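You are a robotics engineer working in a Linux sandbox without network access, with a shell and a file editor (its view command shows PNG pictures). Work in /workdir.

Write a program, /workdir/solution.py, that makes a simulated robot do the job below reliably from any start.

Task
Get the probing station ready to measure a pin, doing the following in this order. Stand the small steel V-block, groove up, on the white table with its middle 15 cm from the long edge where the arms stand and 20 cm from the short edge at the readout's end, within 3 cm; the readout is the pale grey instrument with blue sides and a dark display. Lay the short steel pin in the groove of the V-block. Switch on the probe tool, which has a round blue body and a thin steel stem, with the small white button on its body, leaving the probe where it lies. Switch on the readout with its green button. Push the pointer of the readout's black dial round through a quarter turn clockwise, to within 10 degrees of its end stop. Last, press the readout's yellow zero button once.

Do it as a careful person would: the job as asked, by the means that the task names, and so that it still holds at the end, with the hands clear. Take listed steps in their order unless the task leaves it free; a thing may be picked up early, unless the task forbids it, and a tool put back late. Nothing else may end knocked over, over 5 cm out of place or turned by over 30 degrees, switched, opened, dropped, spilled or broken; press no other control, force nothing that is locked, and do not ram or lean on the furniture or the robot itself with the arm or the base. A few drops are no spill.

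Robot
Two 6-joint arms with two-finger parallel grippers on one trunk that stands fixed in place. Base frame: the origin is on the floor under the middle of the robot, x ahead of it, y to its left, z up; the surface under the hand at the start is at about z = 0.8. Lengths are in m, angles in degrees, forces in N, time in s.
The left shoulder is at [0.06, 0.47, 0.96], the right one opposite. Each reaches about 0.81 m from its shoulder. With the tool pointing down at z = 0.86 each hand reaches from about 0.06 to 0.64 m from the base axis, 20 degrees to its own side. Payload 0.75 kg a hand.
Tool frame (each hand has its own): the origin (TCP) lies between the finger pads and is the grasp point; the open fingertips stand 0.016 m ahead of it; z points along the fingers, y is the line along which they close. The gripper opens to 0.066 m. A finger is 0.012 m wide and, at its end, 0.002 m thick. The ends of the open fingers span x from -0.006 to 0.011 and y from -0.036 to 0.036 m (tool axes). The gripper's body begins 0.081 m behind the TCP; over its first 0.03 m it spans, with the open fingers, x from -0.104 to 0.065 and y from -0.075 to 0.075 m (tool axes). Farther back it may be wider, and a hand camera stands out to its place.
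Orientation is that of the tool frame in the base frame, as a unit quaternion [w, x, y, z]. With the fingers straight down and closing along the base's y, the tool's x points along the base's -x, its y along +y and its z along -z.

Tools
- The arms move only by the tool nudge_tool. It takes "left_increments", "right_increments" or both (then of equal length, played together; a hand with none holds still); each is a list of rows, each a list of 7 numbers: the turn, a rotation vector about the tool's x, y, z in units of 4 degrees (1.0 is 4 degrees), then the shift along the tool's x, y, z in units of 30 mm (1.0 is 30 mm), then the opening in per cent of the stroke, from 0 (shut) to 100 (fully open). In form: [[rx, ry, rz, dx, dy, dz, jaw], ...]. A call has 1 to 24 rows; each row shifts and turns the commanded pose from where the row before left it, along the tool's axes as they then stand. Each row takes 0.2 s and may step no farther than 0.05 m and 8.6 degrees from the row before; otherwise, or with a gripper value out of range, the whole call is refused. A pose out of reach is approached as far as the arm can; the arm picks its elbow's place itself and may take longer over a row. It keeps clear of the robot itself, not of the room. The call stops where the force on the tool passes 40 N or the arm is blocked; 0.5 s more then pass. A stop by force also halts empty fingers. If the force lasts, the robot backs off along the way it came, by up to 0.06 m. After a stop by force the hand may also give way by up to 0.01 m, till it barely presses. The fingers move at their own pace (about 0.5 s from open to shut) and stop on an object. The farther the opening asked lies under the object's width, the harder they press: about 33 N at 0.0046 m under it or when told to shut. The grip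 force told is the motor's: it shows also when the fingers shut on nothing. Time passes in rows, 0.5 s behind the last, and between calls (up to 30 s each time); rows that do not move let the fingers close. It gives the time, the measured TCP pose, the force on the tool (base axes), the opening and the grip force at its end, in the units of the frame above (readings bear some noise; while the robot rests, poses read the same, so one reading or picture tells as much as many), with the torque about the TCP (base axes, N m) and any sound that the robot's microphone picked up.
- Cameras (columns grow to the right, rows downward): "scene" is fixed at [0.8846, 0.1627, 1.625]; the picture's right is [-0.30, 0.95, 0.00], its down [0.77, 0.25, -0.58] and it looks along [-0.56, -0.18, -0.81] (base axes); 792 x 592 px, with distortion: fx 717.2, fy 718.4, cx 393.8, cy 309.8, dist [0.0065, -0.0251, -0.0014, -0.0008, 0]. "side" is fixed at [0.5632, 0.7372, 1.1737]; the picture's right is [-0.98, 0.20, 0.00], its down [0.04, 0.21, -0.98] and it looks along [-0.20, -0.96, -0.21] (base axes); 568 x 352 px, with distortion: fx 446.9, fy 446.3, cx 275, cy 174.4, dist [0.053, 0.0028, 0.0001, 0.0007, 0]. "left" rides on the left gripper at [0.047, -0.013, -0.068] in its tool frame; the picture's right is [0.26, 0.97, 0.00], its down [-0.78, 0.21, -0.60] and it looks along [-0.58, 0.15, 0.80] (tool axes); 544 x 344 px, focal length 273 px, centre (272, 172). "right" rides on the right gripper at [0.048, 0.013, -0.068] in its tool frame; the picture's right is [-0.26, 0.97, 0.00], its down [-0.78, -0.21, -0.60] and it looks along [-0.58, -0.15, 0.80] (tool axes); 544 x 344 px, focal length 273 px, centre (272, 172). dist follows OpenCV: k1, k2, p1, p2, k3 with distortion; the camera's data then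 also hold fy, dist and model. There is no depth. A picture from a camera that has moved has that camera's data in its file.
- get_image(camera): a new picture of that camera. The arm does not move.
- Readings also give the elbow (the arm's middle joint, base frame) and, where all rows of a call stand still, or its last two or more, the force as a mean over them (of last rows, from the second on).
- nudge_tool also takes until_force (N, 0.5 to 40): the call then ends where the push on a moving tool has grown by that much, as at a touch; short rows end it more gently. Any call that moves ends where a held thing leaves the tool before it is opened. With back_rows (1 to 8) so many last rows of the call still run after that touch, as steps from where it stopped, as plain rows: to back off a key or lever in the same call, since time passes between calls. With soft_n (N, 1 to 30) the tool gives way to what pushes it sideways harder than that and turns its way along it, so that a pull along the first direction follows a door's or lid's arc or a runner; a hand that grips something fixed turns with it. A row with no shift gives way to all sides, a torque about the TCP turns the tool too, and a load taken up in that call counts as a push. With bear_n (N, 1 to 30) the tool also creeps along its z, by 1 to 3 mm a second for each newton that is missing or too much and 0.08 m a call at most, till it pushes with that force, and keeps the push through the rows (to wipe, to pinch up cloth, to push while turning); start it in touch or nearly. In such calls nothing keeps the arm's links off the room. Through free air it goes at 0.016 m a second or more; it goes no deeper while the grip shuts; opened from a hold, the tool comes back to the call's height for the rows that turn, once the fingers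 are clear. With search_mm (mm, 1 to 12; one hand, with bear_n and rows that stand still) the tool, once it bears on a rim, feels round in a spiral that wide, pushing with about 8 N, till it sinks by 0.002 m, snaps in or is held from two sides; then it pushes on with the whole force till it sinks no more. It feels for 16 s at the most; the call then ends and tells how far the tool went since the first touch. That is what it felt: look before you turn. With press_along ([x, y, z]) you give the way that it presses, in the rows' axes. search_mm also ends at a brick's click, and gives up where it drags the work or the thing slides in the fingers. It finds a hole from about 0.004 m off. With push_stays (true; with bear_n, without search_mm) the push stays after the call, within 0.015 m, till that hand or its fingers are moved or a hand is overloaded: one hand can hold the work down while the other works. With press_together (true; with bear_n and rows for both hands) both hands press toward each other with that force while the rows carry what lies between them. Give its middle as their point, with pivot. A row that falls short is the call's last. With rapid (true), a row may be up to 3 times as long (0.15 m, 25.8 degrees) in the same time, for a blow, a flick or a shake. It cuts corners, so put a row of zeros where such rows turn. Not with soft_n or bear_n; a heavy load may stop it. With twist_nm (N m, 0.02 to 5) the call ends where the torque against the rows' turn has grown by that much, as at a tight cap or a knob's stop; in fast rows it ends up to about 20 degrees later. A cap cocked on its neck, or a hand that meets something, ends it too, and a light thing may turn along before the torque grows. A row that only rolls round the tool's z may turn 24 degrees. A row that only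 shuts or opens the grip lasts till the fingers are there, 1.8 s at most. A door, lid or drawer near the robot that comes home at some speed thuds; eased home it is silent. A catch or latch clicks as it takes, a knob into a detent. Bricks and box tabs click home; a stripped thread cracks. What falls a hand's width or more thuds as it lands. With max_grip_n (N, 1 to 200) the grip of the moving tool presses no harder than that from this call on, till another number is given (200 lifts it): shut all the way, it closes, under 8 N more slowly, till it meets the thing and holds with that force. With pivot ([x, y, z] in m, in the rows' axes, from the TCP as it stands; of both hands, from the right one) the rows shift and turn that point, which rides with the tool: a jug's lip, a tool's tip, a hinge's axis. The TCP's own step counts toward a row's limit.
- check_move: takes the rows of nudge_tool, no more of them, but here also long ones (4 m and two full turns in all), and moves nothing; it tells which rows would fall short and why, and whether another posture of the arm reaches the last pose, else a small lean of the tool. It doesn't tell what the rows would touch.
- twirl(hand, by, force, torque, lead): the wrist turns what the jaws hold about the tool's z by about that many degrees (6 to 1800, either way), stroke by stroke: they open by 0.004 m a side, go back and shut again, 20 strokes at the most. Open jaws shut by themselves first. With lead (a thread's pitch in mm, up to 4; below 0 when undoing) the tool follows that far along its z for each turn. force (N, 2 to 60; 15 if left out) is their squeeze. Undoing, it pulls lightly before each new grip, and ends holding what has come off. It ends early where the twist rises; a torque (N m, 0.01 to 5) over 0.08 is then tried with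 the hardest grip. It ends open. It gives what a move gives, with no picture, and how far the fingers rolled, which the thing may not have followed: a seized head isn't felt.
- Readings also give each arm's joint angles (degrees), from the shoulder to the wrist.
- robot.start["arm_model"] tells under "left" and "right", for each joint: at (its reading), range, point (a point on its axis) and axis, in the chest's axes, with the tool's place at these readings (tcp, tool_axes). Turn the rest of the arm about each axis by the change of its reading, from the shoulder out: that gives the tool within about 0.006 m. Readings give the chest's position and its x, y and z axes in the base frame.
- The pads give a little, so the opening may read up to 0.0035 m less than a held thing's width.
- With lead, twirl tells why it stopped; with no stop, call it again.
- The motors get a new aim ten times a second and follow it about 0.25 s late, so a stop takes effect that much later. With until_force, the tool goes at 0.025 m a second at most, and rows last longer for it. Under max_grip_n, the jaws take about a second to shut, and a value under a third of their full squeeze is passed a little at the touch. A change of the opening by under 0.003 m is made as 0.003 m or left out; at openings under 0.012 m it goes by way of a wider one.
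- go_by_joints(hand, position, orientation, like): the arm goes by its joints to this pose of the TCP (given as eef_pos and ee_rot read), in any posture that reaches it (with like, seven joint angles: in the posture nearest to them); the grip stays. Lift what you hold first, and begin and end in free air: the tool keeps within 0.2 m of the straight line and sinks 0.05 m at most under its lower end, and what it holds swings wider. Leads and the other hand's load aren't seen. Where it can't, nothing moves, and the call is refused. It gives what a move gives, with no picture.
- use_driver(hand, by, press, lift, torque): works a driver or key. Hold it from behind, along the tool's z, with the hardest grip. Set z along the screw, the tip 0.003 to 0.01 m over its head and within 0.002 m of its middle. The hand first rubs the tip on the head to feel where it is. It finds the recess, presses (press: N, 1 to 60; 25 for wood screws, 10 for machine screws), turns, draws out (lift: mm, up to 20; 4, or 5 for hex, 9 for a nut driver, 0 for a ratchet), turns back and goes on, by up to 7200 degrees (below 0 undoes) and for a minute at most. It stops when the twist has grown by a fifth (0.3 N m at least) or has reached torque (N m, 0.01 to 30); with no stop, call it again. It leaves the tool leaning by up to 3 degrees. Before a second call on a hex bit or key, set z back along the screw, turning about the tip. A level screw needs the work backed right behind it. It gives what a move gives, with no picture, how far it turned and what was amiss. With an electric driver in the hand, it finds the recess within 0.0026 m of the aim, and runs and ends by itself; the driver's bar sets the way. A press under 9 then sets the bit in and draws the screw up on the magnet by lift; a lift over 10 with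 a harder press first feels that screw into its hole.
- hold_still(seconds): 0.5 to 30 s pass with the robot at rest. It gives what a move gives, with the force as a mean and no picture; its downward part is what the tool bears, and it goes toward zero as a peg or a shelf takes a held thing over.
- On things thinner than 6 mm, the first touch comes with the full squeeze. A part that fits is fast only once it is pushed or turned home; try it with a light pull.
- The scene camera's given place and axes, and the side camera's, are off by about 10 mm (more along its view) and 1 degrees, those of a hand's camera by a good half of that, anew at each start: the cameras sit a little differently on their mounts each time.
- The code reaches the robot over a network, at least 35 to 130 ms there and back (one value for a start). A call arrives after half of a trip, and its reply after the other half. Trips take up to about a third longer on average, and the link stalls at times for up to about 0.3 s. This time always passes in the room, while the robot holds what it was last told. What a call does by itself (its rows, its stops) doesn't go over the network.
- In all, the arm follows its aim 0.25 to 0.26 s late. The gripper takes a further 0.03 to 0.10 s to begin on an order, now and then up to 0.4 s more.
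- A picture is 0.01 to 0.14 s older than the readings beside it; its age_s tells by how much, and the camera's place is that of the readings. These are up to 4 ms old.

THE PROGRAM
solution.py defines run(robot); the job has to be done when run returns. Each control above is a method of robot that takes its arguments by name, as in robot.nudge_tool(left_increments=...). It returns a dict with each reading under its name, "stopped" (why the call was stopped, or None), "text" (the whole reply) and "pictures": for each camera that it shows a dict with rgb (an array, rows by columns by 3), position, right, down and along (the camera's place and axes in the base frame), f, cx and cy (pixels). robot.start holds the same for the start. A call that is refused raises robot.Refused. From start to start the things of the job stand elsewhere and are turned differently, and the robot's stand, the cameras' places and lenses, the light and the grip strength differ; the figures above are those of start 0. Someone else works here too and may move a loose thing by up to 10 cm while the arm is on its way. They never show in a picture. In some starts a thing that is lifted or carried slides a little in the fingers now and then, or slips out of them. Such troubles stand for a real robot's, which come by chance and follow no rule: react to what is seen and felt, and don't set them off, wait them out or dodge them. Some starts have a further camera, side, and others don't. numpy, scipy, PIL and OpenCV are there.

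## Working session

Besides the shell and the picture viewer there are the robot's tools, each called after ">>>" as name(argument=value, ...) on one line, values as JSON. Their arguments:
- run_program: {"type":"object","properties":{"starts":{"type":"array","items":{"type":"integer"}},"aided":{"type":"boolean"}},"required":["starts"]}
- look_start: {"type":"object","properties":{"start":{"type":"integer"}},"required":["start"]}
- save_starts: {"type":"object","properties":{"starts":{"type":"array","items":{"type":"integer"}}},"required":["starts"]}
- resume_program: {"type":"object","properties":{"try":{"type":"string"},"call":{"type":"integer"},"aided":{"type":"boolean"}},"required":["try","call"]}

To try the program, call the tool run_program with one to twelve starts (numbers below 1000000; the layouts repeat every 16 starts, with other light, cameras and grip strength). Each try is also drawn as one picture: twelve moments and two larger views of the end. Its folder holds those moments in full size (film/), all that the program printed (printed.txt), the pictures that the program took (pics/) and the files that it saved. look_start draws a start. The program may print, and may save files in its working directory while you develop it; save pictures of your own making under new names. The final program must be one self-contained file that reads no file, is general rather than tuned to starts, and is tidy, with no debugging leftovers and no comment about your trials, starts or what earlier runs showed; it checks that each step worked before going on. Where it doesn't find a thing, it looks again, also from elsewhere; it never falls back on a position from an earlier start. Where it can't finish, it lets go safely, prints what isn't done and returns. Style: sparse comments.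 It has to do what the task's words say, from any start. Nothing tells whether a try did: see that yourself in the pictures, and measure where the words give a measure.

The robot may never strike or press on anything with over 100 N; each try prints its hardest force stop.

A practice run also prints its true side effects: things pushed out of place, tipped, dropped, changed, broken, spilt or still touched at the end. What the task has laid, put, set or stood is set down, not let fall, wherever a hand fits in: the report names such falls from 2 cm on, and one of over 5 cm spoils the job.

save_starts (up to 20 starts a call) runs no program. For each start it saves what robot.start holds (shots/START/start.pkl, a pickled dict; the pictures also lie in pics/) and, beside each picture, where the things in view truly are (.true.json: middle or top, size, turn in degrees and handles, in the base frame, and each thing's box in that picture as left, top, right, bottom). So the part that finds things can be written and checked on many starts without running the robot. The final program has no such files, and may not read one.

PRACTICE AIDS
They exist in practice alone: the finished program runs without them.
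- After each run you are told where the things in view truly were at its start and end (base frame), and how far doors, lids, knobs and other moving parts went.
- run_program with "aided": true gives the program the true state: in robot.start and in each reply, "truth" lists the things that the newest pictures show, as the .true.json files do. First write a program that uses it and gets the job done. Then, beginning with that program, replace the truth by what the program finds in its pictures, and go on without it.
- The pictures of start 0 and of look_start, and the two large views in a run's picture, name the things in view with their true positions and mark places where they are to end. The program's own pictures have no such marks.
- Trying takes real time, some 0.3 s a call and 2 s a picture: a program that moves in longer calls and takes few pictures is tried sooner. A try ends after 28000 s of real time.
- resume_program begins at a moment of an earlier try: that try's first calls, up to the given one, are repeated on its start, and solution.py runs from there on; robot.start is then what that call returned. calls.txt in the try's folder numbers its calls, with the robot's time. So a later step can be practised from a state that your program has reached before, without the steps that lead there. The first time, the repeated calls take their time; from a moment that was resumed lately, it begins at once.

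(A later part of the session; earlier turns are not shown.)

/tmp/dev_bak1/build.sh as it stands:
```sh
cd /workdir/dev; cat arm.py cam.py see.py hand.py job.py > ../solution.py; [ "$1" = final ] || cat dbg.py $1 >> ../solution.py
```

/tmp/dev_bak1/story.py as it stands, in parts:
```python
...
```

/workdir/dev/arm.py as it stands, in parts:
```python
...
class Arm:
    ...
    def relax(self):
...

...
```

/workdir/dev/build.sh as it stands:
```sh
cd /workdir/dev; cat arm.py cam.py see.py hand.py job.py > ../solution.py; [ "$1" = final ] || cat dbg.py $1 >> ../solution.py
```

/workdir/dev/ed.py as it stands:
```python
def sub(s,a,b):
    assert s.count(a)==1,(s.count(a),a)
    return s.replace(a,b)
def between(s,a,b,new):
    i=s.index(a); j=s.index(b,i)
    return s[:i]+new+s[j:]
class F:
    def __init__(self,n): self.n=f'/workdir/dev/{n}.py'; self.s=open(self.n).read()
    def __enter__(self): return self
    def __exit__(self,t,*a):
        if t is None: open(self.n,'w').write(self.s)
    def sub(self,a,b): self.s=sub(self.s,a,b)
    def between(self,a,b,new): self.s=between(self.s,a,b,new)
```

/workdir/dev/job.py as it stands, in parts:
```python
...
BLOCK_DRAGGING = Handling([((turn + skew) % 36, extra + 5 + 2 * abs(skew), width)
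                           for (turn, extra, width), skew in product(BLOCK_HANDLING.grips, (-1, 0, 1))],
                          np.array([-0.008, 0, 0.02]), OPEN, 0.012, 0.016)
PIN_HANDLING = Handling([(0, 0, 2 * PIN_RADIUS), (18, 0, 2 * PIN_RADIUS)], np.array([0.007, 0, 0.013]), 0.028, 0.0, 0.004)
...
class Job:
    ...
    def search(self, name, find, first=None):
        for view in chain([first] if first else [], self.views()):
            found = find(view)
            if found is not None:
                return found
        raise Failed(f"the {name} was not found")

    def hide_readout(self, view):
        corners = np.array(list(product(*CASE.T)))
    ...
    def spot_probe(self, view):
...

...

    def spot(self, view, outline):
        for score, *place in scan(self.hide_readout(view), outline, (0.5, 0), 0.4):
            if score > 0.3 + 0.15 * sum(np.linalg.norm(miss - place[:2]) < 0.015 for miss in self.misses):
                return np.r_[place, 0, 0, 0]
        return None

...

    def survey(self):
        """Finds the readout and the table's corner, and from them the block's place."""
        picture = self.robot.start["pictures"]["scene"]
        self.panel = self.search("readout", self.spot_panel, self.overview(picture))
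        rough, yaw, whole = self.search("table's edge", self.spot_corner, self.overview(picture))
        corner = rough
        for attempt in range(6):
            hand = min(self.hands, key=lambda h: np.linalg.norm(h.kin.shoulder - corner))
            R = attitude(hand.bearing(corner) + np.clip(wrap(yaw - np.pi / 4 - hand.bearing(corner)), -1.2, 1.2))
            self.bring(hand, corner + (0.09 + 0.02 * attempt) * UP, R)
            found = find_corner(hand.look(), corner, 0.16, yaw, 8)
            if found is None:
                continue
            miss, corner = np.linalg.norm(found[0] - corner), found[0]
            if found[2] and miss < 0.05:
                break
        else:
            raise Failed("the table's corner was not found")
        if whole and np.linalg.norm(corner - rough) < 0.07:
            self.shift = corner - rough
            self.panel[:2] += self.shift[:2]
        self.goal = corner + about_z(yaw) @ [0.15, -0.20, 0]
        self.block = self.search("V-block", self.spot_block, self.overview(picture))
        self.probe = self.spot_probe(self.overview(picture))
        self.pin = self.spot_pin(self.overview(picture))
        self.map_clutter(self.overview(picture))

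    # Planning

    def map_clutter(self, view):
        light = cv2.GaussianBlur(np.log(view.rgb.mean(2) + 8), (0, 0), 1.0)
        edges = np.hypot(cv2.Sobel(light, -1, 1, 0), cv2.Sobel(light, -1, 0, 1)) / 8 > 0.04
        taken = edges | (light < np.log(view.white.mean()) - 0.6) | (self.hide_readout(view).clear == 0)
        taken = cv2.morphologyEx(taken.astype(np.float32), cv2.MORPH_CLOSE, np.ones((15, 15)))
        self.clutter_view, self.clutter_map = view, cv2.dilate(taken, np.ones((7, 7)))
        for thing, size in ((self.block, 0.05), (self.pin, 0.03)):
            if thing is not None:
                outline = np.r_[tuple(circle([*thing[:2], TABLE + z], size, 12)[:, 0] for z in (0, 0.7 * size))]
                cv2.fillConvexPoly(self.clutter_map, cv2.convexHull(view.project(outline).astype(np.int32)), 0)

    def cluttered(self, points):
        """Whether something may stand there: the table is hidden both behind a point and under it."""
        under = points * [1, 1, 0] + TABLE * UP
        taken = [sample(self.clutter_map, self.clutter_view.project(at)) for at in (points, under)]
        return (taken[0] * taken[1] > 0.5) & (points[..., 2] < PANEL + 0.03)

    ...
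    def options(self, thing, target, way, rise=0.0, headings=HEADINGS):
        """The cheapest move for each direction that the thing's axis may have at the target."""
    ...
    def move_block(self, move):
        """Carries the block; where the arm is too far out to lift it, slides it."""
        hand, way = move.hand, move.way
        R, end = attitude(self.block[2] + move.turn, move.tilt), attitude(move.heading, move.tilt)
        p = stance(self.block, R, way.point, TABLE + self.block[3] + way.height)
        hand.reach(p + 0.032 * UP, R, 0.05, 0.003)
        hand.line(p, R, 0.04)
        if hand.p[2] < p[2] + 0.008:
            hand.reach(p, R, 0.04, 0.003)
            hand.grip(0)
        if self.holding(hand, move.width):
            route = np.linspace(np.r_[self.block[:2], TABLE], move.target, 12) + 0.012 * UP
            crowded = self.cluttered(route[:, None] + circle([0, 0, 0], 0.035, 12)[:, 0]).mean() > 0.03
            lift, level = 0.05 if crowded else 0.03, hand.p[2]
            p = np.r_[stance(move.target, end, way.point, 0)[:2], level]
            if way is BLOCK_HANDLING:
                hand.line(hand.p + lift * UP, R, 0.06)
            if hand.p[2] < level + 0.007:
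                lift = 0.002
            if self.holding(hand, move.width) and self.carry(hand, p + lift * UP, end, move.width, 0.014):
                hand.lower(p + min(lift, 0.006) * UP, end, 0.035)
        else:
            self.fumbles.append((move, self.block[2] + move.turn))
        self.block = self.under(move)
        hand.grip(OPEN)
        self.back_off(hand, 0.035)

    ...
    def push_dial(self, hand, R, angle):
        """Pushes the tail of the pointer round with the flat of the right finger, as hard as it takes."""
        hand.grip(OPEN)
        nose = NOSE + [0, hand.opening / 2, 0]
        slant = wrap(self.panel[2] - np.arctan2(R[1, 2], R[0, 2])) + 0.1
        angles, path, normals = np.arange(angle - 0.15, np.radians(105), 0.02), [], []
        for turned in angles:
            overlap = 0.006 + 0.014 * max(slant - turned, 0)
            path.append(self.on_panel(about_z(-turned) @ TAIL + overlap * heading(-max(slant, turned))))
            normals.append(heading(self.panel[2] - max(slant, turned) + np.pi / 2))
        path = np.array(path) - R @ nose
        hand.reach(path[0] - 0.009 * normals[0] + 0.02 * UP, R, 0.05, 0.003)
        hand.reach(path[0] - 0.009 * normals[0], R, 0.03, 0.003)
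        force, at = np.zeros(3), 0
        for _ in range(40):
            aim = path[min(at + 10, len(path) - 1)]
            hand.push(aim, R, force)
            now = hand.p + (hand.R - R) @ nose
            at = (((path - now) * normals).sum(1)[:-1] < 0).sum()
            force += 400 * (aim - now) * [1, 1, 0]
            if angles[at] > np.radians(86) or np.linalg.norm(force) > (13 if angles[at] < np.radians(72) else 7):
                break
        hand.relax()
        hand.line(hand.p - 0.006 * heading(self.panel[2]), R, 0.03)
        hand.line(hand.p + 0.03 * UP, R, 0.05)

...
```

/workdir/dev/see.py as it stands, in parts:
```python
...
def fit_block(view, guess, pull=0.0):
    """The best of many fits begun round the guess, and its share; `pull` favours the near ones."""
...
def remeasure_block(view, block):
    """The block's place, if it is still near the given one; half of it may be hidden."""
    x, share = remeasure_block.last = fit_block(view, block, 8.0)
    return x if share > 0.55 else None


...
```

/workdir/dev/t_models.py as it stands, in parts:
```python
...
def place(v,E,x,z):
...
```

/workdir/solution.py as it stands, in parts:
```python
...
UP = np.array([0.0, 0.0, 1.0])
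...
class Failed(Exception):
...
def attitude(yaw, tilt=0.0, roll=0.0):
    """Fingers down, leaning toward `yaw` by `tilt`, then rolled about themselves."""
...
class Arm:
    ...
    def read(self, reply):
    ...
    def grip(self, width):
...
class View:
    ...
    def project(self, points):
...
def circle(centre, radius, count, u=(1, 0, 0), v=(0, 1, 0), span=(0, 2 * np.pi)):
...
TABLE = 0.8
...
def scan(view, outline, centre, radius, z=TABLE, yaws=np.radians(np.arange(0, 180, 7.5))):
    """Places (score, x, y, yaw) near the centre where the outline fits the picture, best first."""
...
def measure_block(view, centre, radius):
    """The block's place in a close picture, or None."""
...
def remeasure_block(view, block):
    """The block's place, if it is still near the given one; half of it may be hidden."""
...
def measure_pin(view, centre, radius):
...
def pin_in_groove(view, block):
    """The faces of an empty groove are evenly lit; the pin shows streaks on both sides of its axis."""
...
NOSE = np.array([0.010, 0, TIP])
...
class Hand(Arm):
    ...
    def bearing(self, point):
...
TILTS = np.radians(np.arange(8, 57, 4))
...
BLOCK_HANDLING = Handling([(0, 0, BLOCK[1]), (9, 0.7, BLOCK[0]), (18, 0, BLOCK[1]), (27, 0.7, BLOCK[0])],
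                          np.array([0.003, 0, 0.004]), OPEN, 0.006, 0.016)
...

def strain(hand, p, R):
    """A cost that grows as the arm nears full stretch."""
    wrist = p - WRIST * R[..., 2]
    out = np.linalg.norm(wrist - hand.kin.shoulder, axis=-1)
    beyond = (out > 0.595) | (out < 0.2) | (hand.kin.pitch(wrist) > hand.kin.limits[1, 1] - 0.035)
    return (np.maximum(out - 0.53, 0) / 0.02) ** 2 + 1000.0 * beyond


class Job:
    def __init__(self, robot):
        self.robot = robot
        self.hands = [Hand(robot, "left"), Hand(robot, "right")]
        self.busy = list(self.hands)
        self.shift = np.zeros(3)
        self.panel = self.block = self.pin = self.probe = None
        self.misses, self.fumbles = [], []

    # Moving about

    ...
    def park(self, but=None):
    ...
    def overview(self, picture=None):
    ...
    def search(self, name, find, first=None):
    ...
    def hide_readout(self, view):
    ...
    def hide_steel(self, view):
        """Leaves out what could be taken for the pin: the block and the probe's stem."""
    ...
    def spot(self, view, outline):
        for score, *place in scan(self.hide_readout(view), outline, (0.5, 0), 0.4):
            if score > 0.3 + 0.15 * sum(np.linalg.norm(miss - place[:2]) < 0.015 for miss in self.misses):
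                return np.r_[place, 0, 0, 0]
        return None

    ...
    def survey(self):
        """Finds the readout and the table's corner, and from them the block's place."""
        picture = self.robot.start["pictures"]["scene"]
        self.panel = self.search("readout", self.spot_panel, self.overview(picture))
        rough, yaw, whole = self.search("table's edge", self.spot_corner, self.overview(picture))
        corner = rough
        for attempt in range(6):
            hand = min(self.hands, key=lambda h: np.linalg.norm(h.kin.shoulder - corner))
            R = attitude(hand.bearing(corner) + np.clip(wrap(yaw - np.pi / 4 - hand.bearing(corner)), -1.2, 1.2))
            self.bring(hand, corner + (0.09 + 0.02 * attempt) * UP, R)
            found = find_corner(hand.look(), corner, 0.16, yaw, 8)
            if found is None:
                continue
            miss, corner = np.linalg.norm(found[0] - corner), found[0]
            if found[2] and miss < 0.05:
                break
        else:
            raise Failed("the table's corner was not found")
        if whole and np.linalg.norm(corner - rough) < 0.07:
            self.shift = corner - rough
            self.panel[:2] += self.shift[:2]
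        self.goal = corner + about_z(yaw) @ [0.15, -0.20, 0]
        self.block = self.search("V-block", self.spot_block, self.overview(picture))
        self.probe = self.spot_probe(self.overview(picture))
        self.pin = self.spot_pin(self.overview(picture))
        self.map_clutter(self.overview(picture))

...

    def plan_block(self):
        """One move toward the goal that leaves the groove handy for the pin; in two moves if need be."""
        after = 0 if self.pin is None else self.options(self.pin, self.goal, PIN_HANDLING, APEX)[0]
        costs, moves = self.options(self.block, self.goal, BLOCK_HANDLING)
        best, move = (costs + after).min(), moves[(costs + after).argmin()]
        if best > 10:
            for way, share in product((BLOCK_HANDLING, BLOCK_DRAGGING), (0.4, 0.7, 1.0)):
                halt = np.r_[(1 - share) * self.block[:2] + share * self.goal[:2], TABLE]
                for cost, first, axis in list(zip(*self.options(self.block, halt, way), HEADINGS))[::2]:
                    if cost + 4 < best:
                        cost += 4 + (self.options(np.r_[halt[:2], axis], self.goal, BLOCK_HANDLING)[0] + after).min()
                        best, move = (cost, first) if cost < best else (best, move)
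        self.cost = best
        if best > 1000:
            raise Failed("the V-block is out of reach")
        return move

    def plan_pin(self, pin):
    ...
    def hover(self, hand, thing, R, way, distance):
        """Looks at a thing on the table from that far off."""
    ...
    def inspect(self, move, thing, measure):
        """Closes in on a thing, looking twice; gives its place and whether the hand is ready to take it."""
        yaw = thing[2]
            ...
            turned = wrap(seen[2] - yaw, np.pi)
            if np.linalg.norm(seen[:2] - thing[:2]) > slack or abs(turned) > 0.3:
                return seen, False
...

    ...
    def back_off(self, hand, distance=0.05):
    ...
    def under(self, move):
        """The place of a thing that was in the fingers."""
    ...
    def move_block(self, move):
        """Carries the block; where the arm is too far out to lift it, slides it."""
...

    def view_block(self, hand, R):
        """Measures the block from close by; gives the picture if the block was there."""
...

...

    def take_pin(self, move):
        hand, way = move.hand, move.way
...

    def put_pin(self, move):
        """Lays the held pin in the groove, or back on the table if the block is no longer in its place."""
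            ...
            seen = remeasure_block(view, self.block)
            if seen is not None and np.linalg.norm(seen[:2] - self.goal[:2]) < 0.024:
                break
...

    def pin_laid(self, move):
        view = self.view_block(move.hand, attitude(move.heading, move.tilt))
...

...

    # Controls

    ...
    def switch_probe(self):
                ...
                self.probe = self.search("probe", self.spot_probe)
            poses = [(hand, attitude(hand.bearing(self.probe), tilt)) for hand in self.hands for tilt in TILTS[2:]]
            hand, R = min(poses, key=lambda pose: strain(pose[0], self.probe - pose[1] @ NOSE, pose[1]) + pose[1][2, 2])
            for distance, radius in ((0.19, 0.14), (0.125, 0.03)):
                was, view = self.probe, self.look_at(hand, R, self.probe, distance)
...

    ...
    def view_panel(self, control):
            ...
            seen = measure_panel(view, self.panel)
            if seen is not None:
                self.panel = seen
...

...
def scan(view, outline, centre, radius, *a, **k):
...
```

```bash
cd /workdir; export OMP_NUM_THREADS=1; cp -r dev /tmp/dev_bak2; cat > /tmp/e.py <<'E'
exec(open('/workdir/dev/ed.py').read())
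with F('see') as f:
    f.sub('''    x, share = remeasure_block.last = fit_block(view, block, 8.0)
    return x if share > 0.55 else None''','''    x, share = remeasure_block.last = fit_block(view, block, 8.0)
    return x if share > 0.5 else None''')
with F('job') as f:
    f.sub('''        self.panel = self.block = self.pin = self.probe = None
''','''        self.panel = self.block = self.pin = self.probe = None
        self.surveyor = self.goal = self.stand = None
        self.released = False
''')
    f.sub('''            if score > 0.3 + 0.15 * sum(np.linalg.norm(miss - place[:2]) < 0.015 for miss in self.misses):
''','''            near = min(np.linalg.norm(hand.kin.shoulder[:2] - place[:2]) for hand in self.hands) < 0.82
            if near and score > 0.3 + 0.15 * sum(np.linalg.norm(miss - place[:2]) < 0.015 for miss in self.misses):
''')
    f.sub('''        corner = rough
        for attempt in range(6):
            hand = min(self.hands, key=lambda h: np.linalg.norm(h.kin.shoulder - corner))
''','''        corner = rough
        hand = self.surveyor = min(self.hands, key=lambda h: np.linalg.norm(h.kin.shoulder - corner))
        for attempt in range(6):
''')
    f.sub('''    def plan_block(self):''','''    def easy_pose(self, hands, point):
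        """The hand and attitude that get to the point with the least stretch and lean."""
        poses = [(hand, attitude(hand.bearing(point), tilt)) for hand in hands for tilt in TILTS[2:]]
        return min(poses, key=lambda pose: strain(pose[0], point - pose[1] @ NOSE, pose[1]) + pose[1][2, 2])

    def plan_block(self):''')
    f.sub('''            poses = [(hand, attitude(hand.bearing(self.probe), tilt)) for hand in self.hands for tilt in TILTS[2:]]
            hand, R = min(poses, key=lambda pose: strain(pose[0], self.probe - pose[1] @ NOSE, pose[1]) + pose[1][2, 2])
''','''            hand, R = self.easy_pose(self.hands, self.probe)
''')
    f.between('    def view_block(self','    def take_pin(self','''    def view_block(self, hand, R, distance):
        """Measures the block from close by; gives the picture if the block was there."""
        view = self.hover(hand, self.block, R, BLOCK_HANDLING, distance)
        seen = measure_block(view, self.block, 0.04)
        self.block = self.search("V-block", self.spot_block) if seen is None else seen
        return None if seen is None else view

    def block_stands(self, slack):
        """Whether the block is in its place, and turned so that a hand can bring the pin."""
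        return gap(self.block, self.goal) < slack and (self.pin is None or self.plan_pin(self.pin))

    def stand_block(self):
        """Each arm reads places a little differently, so the one that measured the table is the judge."""
        for attempt in range(16):
            pose = self.easy_pose([self.surveyor], self.goal + 0.07 * UP)
            judged = gap(self.block, self.goal) < 0.045 and self.view_block(*pose, 0.15 + 0.02 * (attempt % 3))
            if judged and self.block_stands(0.012):
                return
            move, was = self.plan_block(), self.block
            self.block, ready = self.inspect(move, was, measure_block)
            if self.block is None:
                self.misses.append(was)
                self.block = self.search("V-block", self.spot_block)
            if ready:
                if judged and gap(self.block, was) < 0.035:
                    move = move._replace(target=move.target + np.r_[(self.block - was)[:2], 0])
                self.move_block(move)
        raise Failed("the V-block did not get to its place")

''')
    f.sub("if seen is not None and np.linalg.norm(seen[:2] - self.goal[:2]) < 0.024:","if seen is not None:")
    f.between('    def pin_laid(self','    # Controls','''    def view_groove(self, move, distance):
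        return move and self.view_block(move.hand, attitude(move.heading, move.tilt), distance)

    def pin_laid(self):
        for distance in (0.145, 0.13, 0.17):
            view = self.view_groove(self.plan_pin(self.block), distance)
            if view and pin_in_groove(view, self.block):
                return True
        return False

    def lay_pin(self):
        for attempt in range(16):
            if self.pin is None:
                if self.released and self.pin_laid():
                    return
                self.pin = self.search("pin", self.spot_pin)
            if not self.block_stands(0.035):
                self.stand_block()
            move, was = self.plan_pin(self.pin), self.pin
            if not (self.view_groove(move, 0.145 + 0.02 * (attempt % 3)) and self.block_stands(0.035)):
                continue
            self.pin, ready = self.inspect(move, was, lambda view, *at: measure_pin(self.hide_steel(view), *at))
            if self.pin is None:
                self.misses.append(was)
            if not ready:
                continue
            if self.take_pin(move):
                self.put_pin(move)
            else:
                self.fumbles.append((move, self.pin[2] + move.turn))
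            self.pin = self.under(move)
            move.hand.grip(0.014)
            self.back_off(move.hand, 0.03)
            if gap(self.pin, self.block) < 0.04:
                self.pin, self.released = None, True
        raise Failed("the pin did not get into the groove")

    def keep_block(self):
        """Checks from afar that the block has stayed in its place, and puts things right if it has not."""
        self.park()
        for score, *place in scan(self.hide_readout(self.overview()), block_outline, self.goal, 0.02):
            if score > 0.25 and gap(place, self.goal) < 0.018:
                return
        self.stand_block()
        self.lay_pin()

''')
    f.sub('''def strain(hand''','''def gap(a, b):
    """The distance between two places, seen from above."""
    return np.hypot(a[0] - b[0], a[1] - b[1])


def strain(hand''')
    f.sub('''            near = min(np.linalg.norm(hand.kin.shoulder[:2] - place[:2]) for hand in self.hands) < 0.82
            if near and score > 0.3 + 0.15 * sum(np.linalg.norm(miss - place[:2]) < 0.015 for miss in self.misses):''','''            near = min(gap(hand.kin.shoulder, place) for hand in self.hands) < 0.82
            if near and score > 0.3 + 0.15 * sum(gap(miss, place) < 0.015 for miss in self.misses):''')
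    f.sub("if np.linalg.norm(seen[:2] - thing[:2]) > slack or","if gap(seen, thing) > slack or")
    f.sub("key=lambda h: np.linalg.norm(h.kin.shoulder - corner))","key=lambda h: gap(h.kin.shoulder, corner))")
E
python3 /tmp/e.py; sh dev/build.sh; python3 -m pyflakes solution.py 2>/dev/null | head; python3 -c "import ast;ast.parse(open('solution.py').read())"
```

```text
(no output)
```

```bash
cd /workdir; export OMP_NUM_THREADS=1; cat > /tmp/e.py <<'E'
exec(open('/workdir/dev/ed.py').read())
with F('job') as f:
    f.between('    def spot(self, view','    def survey(self','''    def spot(self, view, outline, way):
        for score, *place in scan(self.hide_readout(view), outline, (0.5, 0), 0.4):
            doubt = 0.15 * sum(gap(miss, place) < 0.015 for miss in self.misses)
            if score > 0.3 + doubt and self.options(place, self.goal, way)[0].min() < 1000:
                return np.r_[place, 0, 0, 0]
        return None

    def spot_block(self, view):
        return self.spot(view, block_outline, BLOCK_DRAGGING)

    def spot_pin(self, view):
        return self.spot(self.hide_steel(view), pin_outline, PIN_HANDLING)

''')
    f.sub('was not found")\n\n    def hide_readout','was not found within reach")\n\n    def hide_readout')
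    f.sub('''        self.block = self.search("V-block", self.spot_block, self.overview(picture))
        self.probe = self.spot_probe(self.overview(picture))
        self.pin = self.spot_pin(self.overview(picture))
        self.map_clutter(self.overview(picture))
''','''        self.map_clutter(self.overview(picture))
        self.block = self.search("V-block", self.spot_block, self.overview(picture))
        self.probe = self.spot_probe(self.overview(picture))
        self.pin = self.spot_pin(self.overview(picture))
        self.unmap(self.block, 0.05)
        if self.pin is not None:
            self.unmap(self.pin, 0.03)
''')
    f.between('        for thing, size in ((self.block, 0.05)','    def cluttered','''
    def unmap(self, thing, size):
        outline = np.r_[tuple(circle([*thing[:2], TABLE + z], size, 12)[:, 0] for z in (0, 0.7 * size))]
        cv2.fillConvexPoly(self.clutter_map, cv2.convexHull(self.clutter_view.project(outline).astype(np.int32)), 0)

''')
E
python3 /tmp/e.py; sed -n '/def map_clutter/,/def effort/p' dev/job.py; sh dev/build.sh; python3 -c "import ast;ast.parse(open('solution.py').read())"
```

```text
    def map_clutter(self, view):
        light = cv2.GaussianBlur(np.log(view.rgb.mean(2) + 8), (0, 0), 1.0)
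        edges = np.hypot(cv2.Sobel(light, -1, 1, 0), cv2.Sobel(light, -1, 0, 1)) / 8 > 0.04
        taken = edges | (light < np.log(view.white.mean()) - 0.6) | (self.hide_readout(view).clear == 0)
        taken = cv2.morphologyEx(taken.astype(np.float32), cv2.MORPH_CLOSE, np.ones((15, 15)))
        self.clutter_view, self.clutter_map = view, cv2.dilate(taken, np.ones((7, 7)))

    def unmap(self, thing, size):
        outline = np.r_[tuple(circle([*thing[:2], TABLE + z], size, 12)[:, 0] for z in (0, 0.7 * size))]
        cv2.fillConvexPoly(self.clutter_map, cv2.convexHull(self.clutter_view.project(outline).astype(np.int32)), 0)

    def cluttered(self, points):
        """Whether something may stand there: the table is hidden both behind a point and under it."""
        under = points * [1, 1, 0] + TABLE * UP
        taken = [sample(self.clutter_map, self.clutter_view.project(at)) for at in (points, under)]
        return (taken[0] * taken[1] > 0.5) & (points[..., 2] < PANEL + 0.03)

    def effort(self, hand, point, headings, way, height):
```

>>> run_program(starts=[53,35,55,34,41,44,45,46], aided=true)

```text
start 53: the program ran to its end; ended at 214 s after 135 calls; force stops 0; side effects: none; picture: runs/021_start53/film.png
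truly, at the start (base frame, m): vee block middle [0.58, 0.054, 0.816], turned -97.0 degrees; table readout end top [0.608, -0.071, 0.8], turned -45.0 degrees; steel dowel pin middle [0.544, -0.092, 0.804], turned -45.0 degrees; probe power button middle [0.521, 0.224, 0.865], slid to -0.0 (shut 0.0, open 0.002); readout power button middle [0.605, 0.31, 0.918], slid to -0.0 (shut 0.0, open 0.002); readout mode dial middle [0.689, 0.233, 0.924], turned to 0.0 degrees (shut 0.0, open 90.0); readout zero button middle [0.639, 0.276, 0.918], slid to -0.0 (shut 0.0, open 0.002); probe roller middle [0.407, 0.11, 0.832], turned to -0.0 degrees (shut 0.0, open 360.0); probe tool middle [0.468, 0.171, 0.832], turned -45.0 degrees
truly, at the end (base frame, m): vee block middle [0.492, 0.045, 0.816], turned -72.0 degrees; table readout end top [0.608, -0.071, 0.8], turned -45.0 degrees; steel dowel pin middle [0.493, 0.045, 0.823], turned 108.0 degrees; probe power button middle [0.521, 0.223, 0.865], slid to -0.0 (shut 0.0, open 0.002); readout power button middle [0.605, 0.31, 0.918], slid to -0.0 (shut 0.0, open 0.002); readout mode dial middle [0.689, 0.233, 0.924], turned to 90.0 degrees (shut 0.0, open 90.0); readout zero button middle [0.639, 0.276, 0.918], slid to -0.0 (shut 0.0, open 0.002)
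truly, parts that move: probe power button slides from 0 (shut) to 2 (open) mm: -0 at the start, -0 to 2 on the way, -0 at the end; readout power button slides from 0 (shut) to 2 (open) mm: -0 at the start, -0 to 1.2 on the way, -0 at the end; readout mode dial turns from 0 (shut) to 90 (open) degrees: 0 at the start, 0 to 90 on the way, 90 at the end; readout zero button slides from 0 (shut) to 2 (open) mm: -0 at the start, -0 to 2 on the way, -0 at the end; probe roller turns from 0 (shut) to 360 (open) degrees: -0 at the start, -0 to -0 on the way, -0 at the end; bench supply switch turns from 0 (shut) to 90 (open) degrees: 90 at the start, 90 to 90 on the way, 90 at the end
stops 0 looks 19 plans 6 ['DONE keep_block t=213.6']

start 35: the program ran to its end; ended at 262 s after 165 calls; force stops 0; side effects: none; picture: runs/021_start35/film.png
truly, at the start (base frame, m): vee block middle [0.385, -0.041, 0.816], turned -91.0 degrees; table readout end top [0.38, -0.08, 0.8], turned -90.0 degrees; steel dowel pin middle [0.32, -0.05, 0.804], turned -90.0 degrees; probe power button middle [0.526, 0.19, 0.865], slid to -0.0 (shut 0.0, open 0.002); readout power button middle [0.647, 0.191, 0.918], slid to -0.0 (shut 0.0, open 0.002); readout mode dial middle [0.652, 0.078, 0.924], turned to 0.0 degrees (shut 0.0, open 90.0); readout zero button middle [0.647, 0.143, 0.918], slid to -0.0 (shut 0.0, open 0.002); probe roller middle [0.365, 0.19, 0.832], turned to -0.0 degrees (shut 0.0, open 360.0); eraser middle [0.3, -0.17, 0.806], turned -90.0 degrees; probe tool middle [0.452, 0.19, 0.832], turned -90.0 degrees
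truly, at the end (base frame, m): vee block middle [0.37, 0.076, 0.816], turned 39.0 degrees; table readout end top [0.38, -0.08, 0.8], turned -90.0 degrees; steel dowel pin middle [0.375, 0.07, 0.823], turned -141.0 degrees; probe power button middle [0.526, 0.19, 0.865], slid to -0.0 (shut 0.0, open 0.002); readout power button middle [0.647, 0.191, 0.918], slid to -0.0 (shut 0.0, open 0.002); readout mode dial middle [0.652, 0.078, 0.924], turned to 90.0 degrees (shut 0.0, open 90.0); readout zero button middle [0.647, 0.143, 0.918], slid to -0.0 (shut 0.0, open 0.002); marker pen middle [0.35, -0.5, 0.809], turned -90.0 degrees; masking tape middle [0.35, -0.35, 0.812], turned -90.0 degrees; probe roller middle [0.365, 0.19, 0.832], turned to -0.0 degrees (shut 0.0, open 360.0); reference ball middle [0.53, -0.3, 0.844], turned -90.0 degrees
truly, parts that move: probe power button slides from 0 (shut) to 2 (open) mm: -0 at the start, -0 to 1.5 on the way, -0 at the end; readout power button slides from 0 (shut) to 2 (open) mm: -0 at the start, -0 to 1.8 on the way, -0 at the end; readout mode dial turns from 0 (shut) to 90 (open) degrees: 0 at the start, 0 to 90 on the way, 90 at the end; readout zero button slides from 0 (shut) to 2 (open) mm: -0 at the start, -0 to 2 on the way, -0 at the end; probe roller turns from 0 (shut) to 360 (open) degrees: -0 at the start, -0 to -0 on the way, -0 at the end
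stops 0 looks 22 plans 7 ['DONE keep_block t=261.6']

start 55: the program ran to its end; ended at 221 s after 145 calls; force stops 1, the hardest at 40 N; side effects: none; picture: runs/021_start55/film.png
truly, at the start (base frame, m): vee block middle [0.647, -0.059, 0.816], turned -36.0 degrees; table readout end top [0.608, -0.071, 0.8], turned -45.0 degrees; steel dowel pin middle [0.544, -0.092, 0.804], turned -45.0 degrees; probe power button middle [0.521, 0.224, 0.865], slid to -0.0 (shut 0.0, open 0.002); readout power button middle [0.605, 0.31, 0.918], slid to -0.0 (shut 0.0, open 0.002); readout mode dial middle [0.689, 0.233, 0.924], turned to 0.0 degrees (shut 0.0, open 90.0); readout zero button middle [0.639, 0.276, 0.918], slid to -0.0 (shut 0.0, open 0.002); probe roller middle [0.407, 0.11, 0.832], turned to -0.0 degrees (shut 0.0, open 360.0); probe tool middle [0.468, 0.171, 0.832], turned -45.0 degrees
truly, at the end (base frame, m): vee block middle [0.5, 0.043, 0.816], turned -40.0 degrees; table readout end top [0.608, -0.071, 0.8], turned -45.0 degrees; steel dowel pin middle [0.499, 0.042, 0.823], turned -40.0 degrees; probe power button middle [0.522, 0.223, 0.865], slid to -0.0 (shut 0.0, open 0.002); readout power button middle [0.605, 0.31, 0.918], slid to -0.0 (shut 0.0, open 0.002); readout mode dial middle [0.689, 0.233, 0.924], turned to 90.0 degrees (shut 0.0, open 90.0); readout zero button middle [0.639, 0.276, 0.918], slid to -0.0 (shut 0.0, open 0.002)
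truly, parts that move: probe power button slides from 0 (shut) to 2 (open) mm: -0 at the start, -0 to 1.8 on the way, -0 at the end; readout power button slides from 0 (shut) to 2 (open) mm: -0 at the start, -0 to 0.9 on the way, -0 at the end; readout mode dial turns from 0 (shut) to 90 (open) degrees: 0 at the start, 0 to 90 on the way, 90 at the end; readout zero button slides from 0 (shut) to 2 (open) mm: -0 at the start, -0 to 1.9 on the way, -0 at the end; probe roller turns from 0 (shut) to 360 (open) degrees: -0 at the start, -0 to -0 on the way, 0 at the end; bench supply switch turns from 0 (shut) to 90 (open) degrees: 90 at the start, 90 to 90 on the way, 90 at the end
stops 1 looks 19 plans 6 ['DONE keep_block t=220.8']

start 34: the program ran to its end; ended at 207 s after 132 calls; force stops 0; side effects: none; picture: runs/021_start34/film.png
truly, at the start (base frame, m): vee block middle [0.494, 0.024, 0.816], turned -4.0 degrees; table readout end top [0.38, -0.08, 0.8], turned -90.0 degrees; steel dowel pin middle [0.32, -0.05, 0.804], turned -90.0 degrees; probe power button middle [0.526, 0.19, 0.865], slid to -0.0 (shut 0.0, open 0.002); readout power button middle [0.647, 0.191, 0.918], slid to -0.0 (shut 0.0, open 0.002); readout mode dial middle [0.652, 0.078, 0.924], turned to 0.0 degrees (shut 0.0, open 90.0); readout zero button middle [0.647, 0.143, 0.918], slid to -0.0 (shut 0.0, open 0.002); probe roller middle [0.365, 0.19, 0.832], turned to -0.0 degrees (shut 0.0, open 360.0); eraser middle [0.3, -0.17, 0.806], turned -90.0 degrees; probe tool middle [0.452, 0.19, 0.832], turned -90.0 degrees; masking tape middle [0.35, -0.35, 0.812], turned -90.0 degrees
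truly, at the end (base frame, m): vee block middle [0.387, 0.092, 0.816], turned 3.0 degrees; table readout end top [0.38, -0.08, 0.8], turned -90.0 degrees; steel dowel pin middle [0.387, 0.092, 0.823], turned -177.0 degrees; probe power button middle [0.526, 0.19, 0.865], slid to -0.0 (shut 0.0, open 0.002); readout power button middle [0.647, 0.191, 0.918], slid to -0.0 (shut 0.0, open 0.002); readout mode dial middle [0.652, 0.078, 0.924], turned to 90.0 degrees (shut 0.0, open 90.0); readout zero button middle [0.647, 0.143, 0.918], slid to -0.0 (shut 0.0, open 0.002); marker pen middle [0.35, -0.5, 0.809], turned -90.0 degrees; masking tape middle [0.35, -0.35, 0.812], turned -90.0 degrees; probe roller middle [0.365, 0.19, 0.832], turned to -0.0 degrees (shut 0.0, open 360.0); reference ball middle [0.53, -0.3, 0.844], turned -90.0 degrees
truly, parts that move: probe power button slides from 0 (shut) to 2 (open) mm: -0 at the start, -0 to 1 on the way, -0 at the end; readout power button slides from 0 (shut) to 2 (open) mm: -0 at the start, -0 to 1.7 on the way, -0 at the end; readout mode dial turns from 0 (shut) to 90 (open) degrees: 0 at the start, 0 to 90 on the way, 90 at the end; readout zero button slides from 0 (shut) to 2 (open) mm: -0 at the start, -0 to 2 on the way, -0 at the end; probe roller turns from 0 (shut) to 360 (open) degrees: -0 at the start, -0 to -0 on the way, -0 at the end
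stops 0 looks 19 plans 6 ['DONE keep_block t=206.8']

start 41: the program ran to its end; ended at 221 s after 134 calls; force stops 0; side effects: none; picture: runs/021_start41/film.png
truly, at the start (base frame, m): vee block middle [0.498, -0.091, 0.816], turned 155.0 degrees; table readout end top [0.38, -0.08, 0.8], turned -90.0 degrees; steel dowel pin middle [0.32, -0.05, 0.804], turned -90.0 degrees; probe power button middle [0.526, 0.19, 0.865], slid to -0.0 (shut 0.0, open 0.002); readout power button middle [0.647, 0.191, 0.918], slid to -0.0 (shut 0.0, open 0.002); readout mode dial middle [0.652, 0.078, 0.924], turned to 0.0 degrees (shut 0.0, open 90.0); readout zero button middle [0.647, 0.143, 0.918], slid to -0.0 (shut 0.0, open 0.002); probe roller middle [0.365, 0.19, 0.832], turned to -0.0 degrees (shut 0.0, open 360.0); marker pen middle [0.35, -0.5, 0.809], turned -90.0 degrees; masking tape middle [0.35, -0.35, 0.812], turned -90.0 degrees; probe tool middle [0.452, 0.19, 0.832], turned -90.0 degrees; reference ball middle [0.53, -0.3, 0.844], turned -90.0 degrees
truly, at the end (base frame, m): vee block middle [0.38, 0.082, 0.816], turned 161.0 degrees; table readout end top [0.38, -0.08, 0.8], turned -90.0 degrees; steel dowel pin middle [0.379, 0.08, 0.823], turned 161.0 degrees; probe power button middle [0.526, 0.189, 0.865], slid to -0.0 (shut 0.0, open 0.002); readout power button middle [0.647, 0.191, 0.918], slid to -0.0 (shut 0.0, open 0.002); readout mode dial middle [0.652, 0.078, 0.924], turned to 90.0 degrees (shut 0.0, open 90.0); readout zero button middle [0.647, 0.143, 0.918], slid to -0.0 (shut 0.0, open 0.002); marker pen middle [0.35, -0.5, 0.809], turned -90.0 degrees; masking tape middle [0.35, -0.35, 0.812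], turned -90.0 degrees; probe roller middle [0.365, 0.19, 0.832], turned to 0.0 degrees (shut 0.0, open 360.0); reference ball middle [0.53, -0.3, 0.844], turned -90.0 degrees
truly, parts that move: probe power button slides from 0 (shut) to 2 (open) mm: -0 at the start, -0 to 1.5 on the way, -0 at the end; readout power button slides from 0 (shut) to 2 (open) mm: -0 at the start, -0 to 1.3 on the way, -0 at the end; readout mode dial turns from 0 (shut) to 90 (open) degrees: 0 at the start, 0 to 90 on the way, 90 at the end; readout zero button slides from 0 (shut) to 2 (open) mm: -0 at the start, -0 to 1.6 on the way, -0 at the end; probe roller turns from 0 (shut) to 360 (open) degrees: -0 at the start, -0 to -0 on the way, 0 at the end; bench supply switch turns from 0 (shut) to 90 (open) degrees: 90 at the start, 90 to 90 on the way, 90 at the end
stops 0 looks 19 plans 6 ['DONE keep_block t=220.4']

start 44: the program ran to its end; ended at 232 s after 145 calls; force stops 0; side effects: none; picture: runs/021_start44/film.png
truly, at the start (base frame, m): vee block middle [0.522, -0.111, 0.816], turned 136.0 degrees; table readout end top [0.43, -0.03, 0.8], turned -90.0 degrees; steel dowel pin middle [0.37, 0.0, 0.804], turned -90.0 degrees; probe power button middle [0.576, 0.24, 0.865], slid to -0.0 (shut 0.0, open 0.002); readout power button middle [0.697, 0.241, 0.918], slid to -0.0 (shut 0.0, open 0.002); readout mode dial middle [0.702, 0.128, 0.924], turned to 0.0 degrees (shut 0.0, open 90.0); readout zero button middle [0.697, 0.193, 0.918], slid to -0.0 (shut 0.0, open 0.002); probe roller middle [0.415, 0.24, 0.832], turned to -0.0 degrees (shut 0.0, open 360.0); eraser middle [0.35, -0.12, 0.806], turned -90.0 degrees; masking tape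 middle [0.4, -0.3, 0.812], turned -90.0 degrees; probe tool middle [0.502, 0.24, 0.832], turned -90.0 degrees
truly, at the end (base frame, m): vee block middle [0.431, 0.135, 0.816], turned 148.0 degrees; table readout end top [0.43, -0.03, 0.8], turned -90.0 degrees; steel dowel pin middle [0.433, 0.139, 0.823], turned -31.0 degrees; probe power button middle [0.576, 0.239, 0.865], slid to -0.0 (shut 0.0, open 0.002); readout power button middle [0.697, 0.241, 0.918], slid to -0.0 (shut 0.0, open 0.002); readout mode dial middle [0.702, 0.128, 0.924], turned to 90.0 degrees (shut 0.0, open 90.0); readout zero button middle [0.697, 0.193, 0.918], slid to -0.0 (shut 0.0, open 0.002); marker pen middle [0.4, -0.45, 0.809], turned -90.0 degrees; masking tape middle [0.4, -0.3, 0.812], turned -90.0 degrees; probe roller middle [0.415, 0.24, 0.832], turned to -0.0 degrees (shut 0.0, open 360.0)
truly, parts that move: probe power button slides from 0 (shut) to 2 (open) mm: -0 at the start, -0 to 2 on the way, -0 at the end; readout power button slides from 0 (shut) to 2 (open) mm: -0 at the start, -0 to 1.6 on the way, -0 at the end; readout mode dial turns from 0 (shut) to 90 (open) degrees: 0 at the start, 0 to 90 on the way, 90 at the end; readout zero button slides from 0 (shut) to 2 (open) mm: -0 at the start, -0 to 2 on the way, -0 at the end; probe roller turns from 0 (shut) to 360 (open) degrees: -0 at the start, -0 to -0 on the way, -0 at the end; bench supply switch turns from 0 (shut) to 90 (open) degrees: 90 at the start, 90 to 90 on the way, 90 at the end
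stops 0 looks 19 plans 6 ['DONE keep_block t=232.1']

start 45: the program ran to its end; ended at 211 s after 133 calls; force stops 0; side effects: none; picture: runs/021_start45/film.png
truly, at the start (base frame, m): vee block middle [0.437, -0.112, 0.816], turned -113.0 degrees; table readout end top [0.38, -0.03, 0.8], turned -90.0 degrees; steel dowel pin middle [0.32, 0.0, 0.804], turned -90.0 degrees; probe power button middle [0.526, 0.24, 0.865], slid to -0.0 (shut 0.0, open 0.002); readout power button middle [0.647, 0.241, 0.918], slid to -0.0 (shut 0.0, open 0.002); readout mode dial middle [0.652, 0.128, 0.924], turned to 0.0 degrees (shut 0.0, open 90.0); readout zero button middle [0.647, 0.193, 0.918], slid to -0.0 (shut 0.0, open 0.002); probe roller middle [0.365, 0.24, 0.832], turned to -0.0 degrees (shut 0.0, open 360.0); marker pen middle [0.35, -0.45, 0.809], turned -90.0 degrees; masking tape middle [0.35, -0.3, 0.812], turned -90.0 degrees; probe tool middle [0.452, 0.24, 0.832], turned -90.0 degrees
truly, at the end (base frame, m): vee block middle [0.377, 0.121, 0.816], turned -120.0 degrees; table readout end top [0.38, -0.03, 0.8], turned -90.0 degrees; steel dowel pin middle [0.378, 0.121, 0.823], turned 60.0 degrees; probe power button middle [0.526, 0.24, 0.865], slid to -0.0 (shut 0.0, open 0.002); readout power button middle [0.647, 0.241, 0.918], slid to -0.0 (shut 0.0, open 0.002); readout mode dial middle [0.652, 0.128, 0.924], turned to 90.0 degrees (shut 0.0, open 90.0); readout zero button middle [0.647, 0.193, 0.918], slid to -0.0 (shut 0.0, open 0.002); marker pen middle [0.35, -0.45, 0.809], turned -90.0 degrees; masking tape middle [0.35, -0.3, 0.812], turned -90.0 degrees; probe roller middle [0.365, 0.24, 0.832],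 turned to 0.0 degrees (shut 0.0, open 360.0)
truly, parts that move: probe power button slides from 0 (shut) to 2 (open) mm: -0 at the start, -0 to 1.1 on the way, -0 at the end; readout power button slides from 0 (shut) to 2 (open) mm: -0 at the start, -0 to 1.2 on the way, -0 at the end; readout mode dial turns from 0 (shut) to 90 (open) degrees: 0 at the start, 0 to 90 on the way, 90 at the end; readout zero button slides from 0 (shut) to 2 (open) mm: -0 at the start, -0 to 2 on the way, -0 at the end; probe roller turns from 0 (shut) to 360 (open) degrees: -0 at the start, -0 to -0 on the way, 0 at the end
stops 0 looks 19 plans 6 ['DONE keep_block t=210.9']

start 46: the program ran to its end; ended at 250 s after 157 calls; force stops 0; side effects: none; picture: runs/021_start46/film.png
truly, at the start (base frame, m): vee block middle [0.46, -0.142, 0.816], turned 160.0 degrees; table readout end top [0.38, -0.08, 0.8], turned -90.0 degrees; steel dowel pin middle [0.32, -0.05, 0.804], turned -90.0 degrees; probe power button middle [0.526, 0.19, 0.865], slid to -0.0 (shut 0.0, open 0.002); readout power button middle [0.647, 0.191, 0.918], slid to -0.0 (shut 0.0, open 0.002); readout mode dial middle [0.652, 0.078, 0.924], turned to 0.0 degrees (shut 0.0, open 90.0); readout zero button middle [0.647, 0.143, 0.918], slid to -0.0 (shut 0.0, open 0.002); probe roller middle [0.365, 0.19, 0.832], turned to -0.0 degrees (shut 0.0, open 360.0); marker pen middle [0.35, -0.5, 0.809], turned -90.0 degrees; masking tape middle [0.35, -0.35, 0.812], turned -90.0 degrees; probe tool middle [0.452, 0.19, 0.832], turned -90.0 degrees; reference ball middle [0.53, -0.3, 0.844], turned -90.0 degrees
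truly, at the end (base frame, m): vee block middle [0.397, 0.084, 0.816], turned 159.0 degrees; table readout end top [0.38, -0.08, 0.8], turned -90.0 degrees; steel dowel pin middle [0.399, 0.088, 0.823], turned 159.0 degrees; probe power button middle [0.527, 0.189, 0.865], slid to -0.0 (shut 0.0, open 0.002); readout power button middle [0.647, 0.191, 0.918], slid to -0.0 (shut 0.0, open 0.002); readout mode dial middle [0.652, 0.078, 0.924], turned to 90.0 degrees (shut 0.0, open 90.0); readout zero button middle [0.647, 0.143, 0.918], slid to -0.0 (shut 0.0, open 0.002); marker pen middle [0.35, -0.5, 0.809], turned -90.0 degrees; masking tape middle [0.35, -0.35, 0.812], turned -90.0 degrees; probe roller middle [0.365, 0.189, 0.832], turned to -0.0 degrees (shut 0.0, open 360.0); reference ball middle [0.53, -0.3, 0.844], turned -90.0 degrees
truly, parts that move: probe power button slides from 0 (shut) to 2 (open) mm: -0 at the start, -0 to 2 on the way, -0 at the end; readout power button slides from 0 (shut) to 2 (open) mm: -0 at the start, -0 to 0.8 on the way, -0 at the end; readout mode dial turns from 0 (shut) to 90 (open) degrees: 0 at the start, 0 to 90 on the way, 90 at the end; readout zero button slides from 0 (shut) to 2 (open) mm: -0 at the start, -0 to 2 on the way, -0 at the end; probe roller turns from 0 (shut) to 360 (open) degrees: -0 at the start, -0 to -0 on the way, -0 at the end; bench supply switch turns from 0 (shut) to 90 (open) degrees: 90 at the start, 90 to 90 on the way, 90 at the end
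stops 0 looks 23 plans 8 ['DONE keep_block t=242.2']
```

```bash
cd /workdir; export OMP_NUM_THREADS=1; python3 dev/res.py 21; python3 dev/story.py 21:46 | cut -c1-150 | tail -42; grep -n -B4 -A3 STOPPED runs/021_start55/trace.txt | cut -c1-150
```

```text
34 goal err [5. 6.] block err 14 pin off 0 | grips 0.0503 0.0066 | held 0.69 | groove 0.43 | lcd 0.066 | panel 0.71 | dial -1 88 | clicks 3 | stops  | searches 0 thud 0
35 goal err [-7.  8.] block err 11 pin off 8 | grips 0.0403 0.0399 0.0065 | held 0.63 | groove 0.17 | lcd 0.076 | panel 0.76 | dial -3 87 | clicks 3 | stops  | searches 0 thud 0
41 goal err [-5.  6.] block err 2 pin off 2 | grips 0.0398 0.0064 | held 0.72 | groove 0.25 | lcd 0.118 | panel 0.73 | dial -1 90 | clicks 3 | stops  | searches 0 thud 0
44 goal err [2. 0.] block err 5 pin off 4 | grips 0.0398 0.0068 | held 0.78 | groove 0.27 | lcd 0.142 | panel 0.72 | dial 0 90 | clicks 3 | stops  | searches 0 thud 0
45 goal err [-8. -6.] block err 9 pin off 1 | grips 0.0498 0.0066 | held 0.82 | groove 0.18 | lcd 0.089 | panel 0.76 | dial -2 89 | clicks 3 | stops  | searches 0 thud 0
46 goal err [8. 5.] block err 17 pin off 4 | grips 0.0398 0.0067 | held 0.64 | groove 0.27 0.28 0.26 | lcd 0.042 | panel 0.71 | dial 0 87 | clicks 3 | stops  | searches 0 thud 0
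53 goal err [0. 9.] block err 4 pin off 1 | grips 0.0397 0.0062 | held 0.79 | groove 0.21 | lcd 0.199 | panel 0.68 | dial 1 90 | clicks 3 | stops  | searches 0 thud 0
55 goal err [ 5. -3.] block err 5 pin off 1 | grips 0.0397 0.0063 | held 0.81 | groove 0.25 | lcd 0.234 | panel 0.70 | dial 1 90 | clicks 3 | stops force | searches 0 thud 0
===== 21:46
SEARCH readout [ 0.652   0.06   -0.0262  0.      0.      0.    ]
SEARCH table's edge (array([0.2404, 0.2594, 0.8   ]), np.float64(-0.0174532925199433), True)
     TRUE vee block [ 0.46  -0.142  0.816] 160.0 0
     TRUE steel dowel pin [ 0.32  -0.05   0.804] -90.0 90
     TRUE probe tool [0.452 0.19  0.832] -90.0 90
SEARCH V-block [ 0.4616 -0.1272  1.1781  0.      0.      0.    ]
SURVEY goal [0.3882 0.0849 0.8   ] shift [0.0013 0.0281 0.    ] block [ 461.6 -127.2   67.5    0.     0.     0. ] pin [322.4 -34.8   0.    0.    0.   
PLAN right tilt 36 turn 0 heading 70 to [0.388 0.085] cost 4.3
measure_block #1 [ 451.1 -133.2   72.2   -7.8   -2.8   -0.4] share 0.96
measure_block #2 [ 452.3 -135.    72.6   -6.4   -2.6    1.8] share 0.90
grip 0 -> 0.0398
     TRUE vee block [0.397 0.085 0.816] 159.0 0
measure_block #3 [395.3  81.2  61.7  -5.5   2.2  -2.5] share 0.84
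PLAN left tilt 8 turn 0 heading 242 to [0.395 0.081] cost 3.1
DONE stand_block t=62.7
PLAN left tilt 8 turn 0 heading 242 to [0.395 0.081] cost 3.1
PLAN left tilt 8 turn 0 heading 242 to [0.395 0.081] cost 3.1
measure_block #4 [399.2  86.   63.7  -5.7   5.1  -1.7] share 0.83
PLAN left tilt 8 turn 0 heading 244 to [0.399 0.086] cost 3.1
measure_pin #5 [323.6 -52.8 172.5   0.    0.    0. ] [0.58 0.02]
measure_pin #6 [321.2 -50.4 170.5   0.    0.    0. ] [0.53 0.01]
grip 0 -> 0.0067
     TRUE steel dowel pin [0.404 0.099 0.858] 135.0 99
remeasure_block #7 [397.9  87.7  62.8  -7.8   0.5  -0.5] share 0.64
PLAN left tilt 8 turn 180 heading 243 to [0.398 0.088] cost 0.6
     TRUE steel dowel pin [0.399 0.088 0.823] 159.0 90
measure_block #8 [399.4  85.5  63.4  -4.5   6.   -1.6] share 0.74
pin_in_groove #8 True 0.27
DONE lay_pin t=114.5
31-      line r [ 0.648 -0.061  0.826] err [-0.3 -0.4 -0.1] q [ 31.  63.  41.  26.  37. -38.] F [5. 4. 6.] op 0.0659
32-      line r [ 0.648 -0.061  0.826] err [-0.6 -0.7 -2. ] q [ 31.  64.  40.  26.  38. -38.] F [-19. -10.   3.] op 0.0659
33-      grip 0 -> 0.0397
34-      line r [ 0.648 -0.062  0.854] err [ -3.3  -3.4 -26.9] q [ 30.  63.  39.  24.  41. -35.] F [ 10.   6. -19.] op 0.0397
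35:      STOPPED right stopped in row 2 (right hand): the force on the tool passed its limit at 40 N (the readings are from after the stop); the comma
36-      line r [0.499 0.039 0.826] err [ 142.2 -103.2   -0.6] q [ 31.  63.  39.  23.  42. -35.] F [-19. -11.  -3.] op 0.0397
37-      line r [0.499 0.039 0.826] err [ 1.2 -1.9 -2.3] q [49. 50. 68.  2. 19. -3.] F [16. 16. -8.] op 0.0397
38-      line r [0.499 0.039 0.826] err [ 0.1 -1.3 -2.3] q [49. 50. 68.  2. 19. -3.] F [ 6.  6. -9.] op 0.0397
```

```bash
cd /workdir; export OMP_NUM_THREADS=1; cat > /tmp/e.py <<'E'
exec(open('/workdir/dev/ed.py').read())
with F('job') as f:
    f.sub('''                lift = 0.002
''','''                hand.relax()
                lift = 0.002
''')
E
python3 /tmp/e.py; sh dev/build.sh
```

```text
(no output)
```

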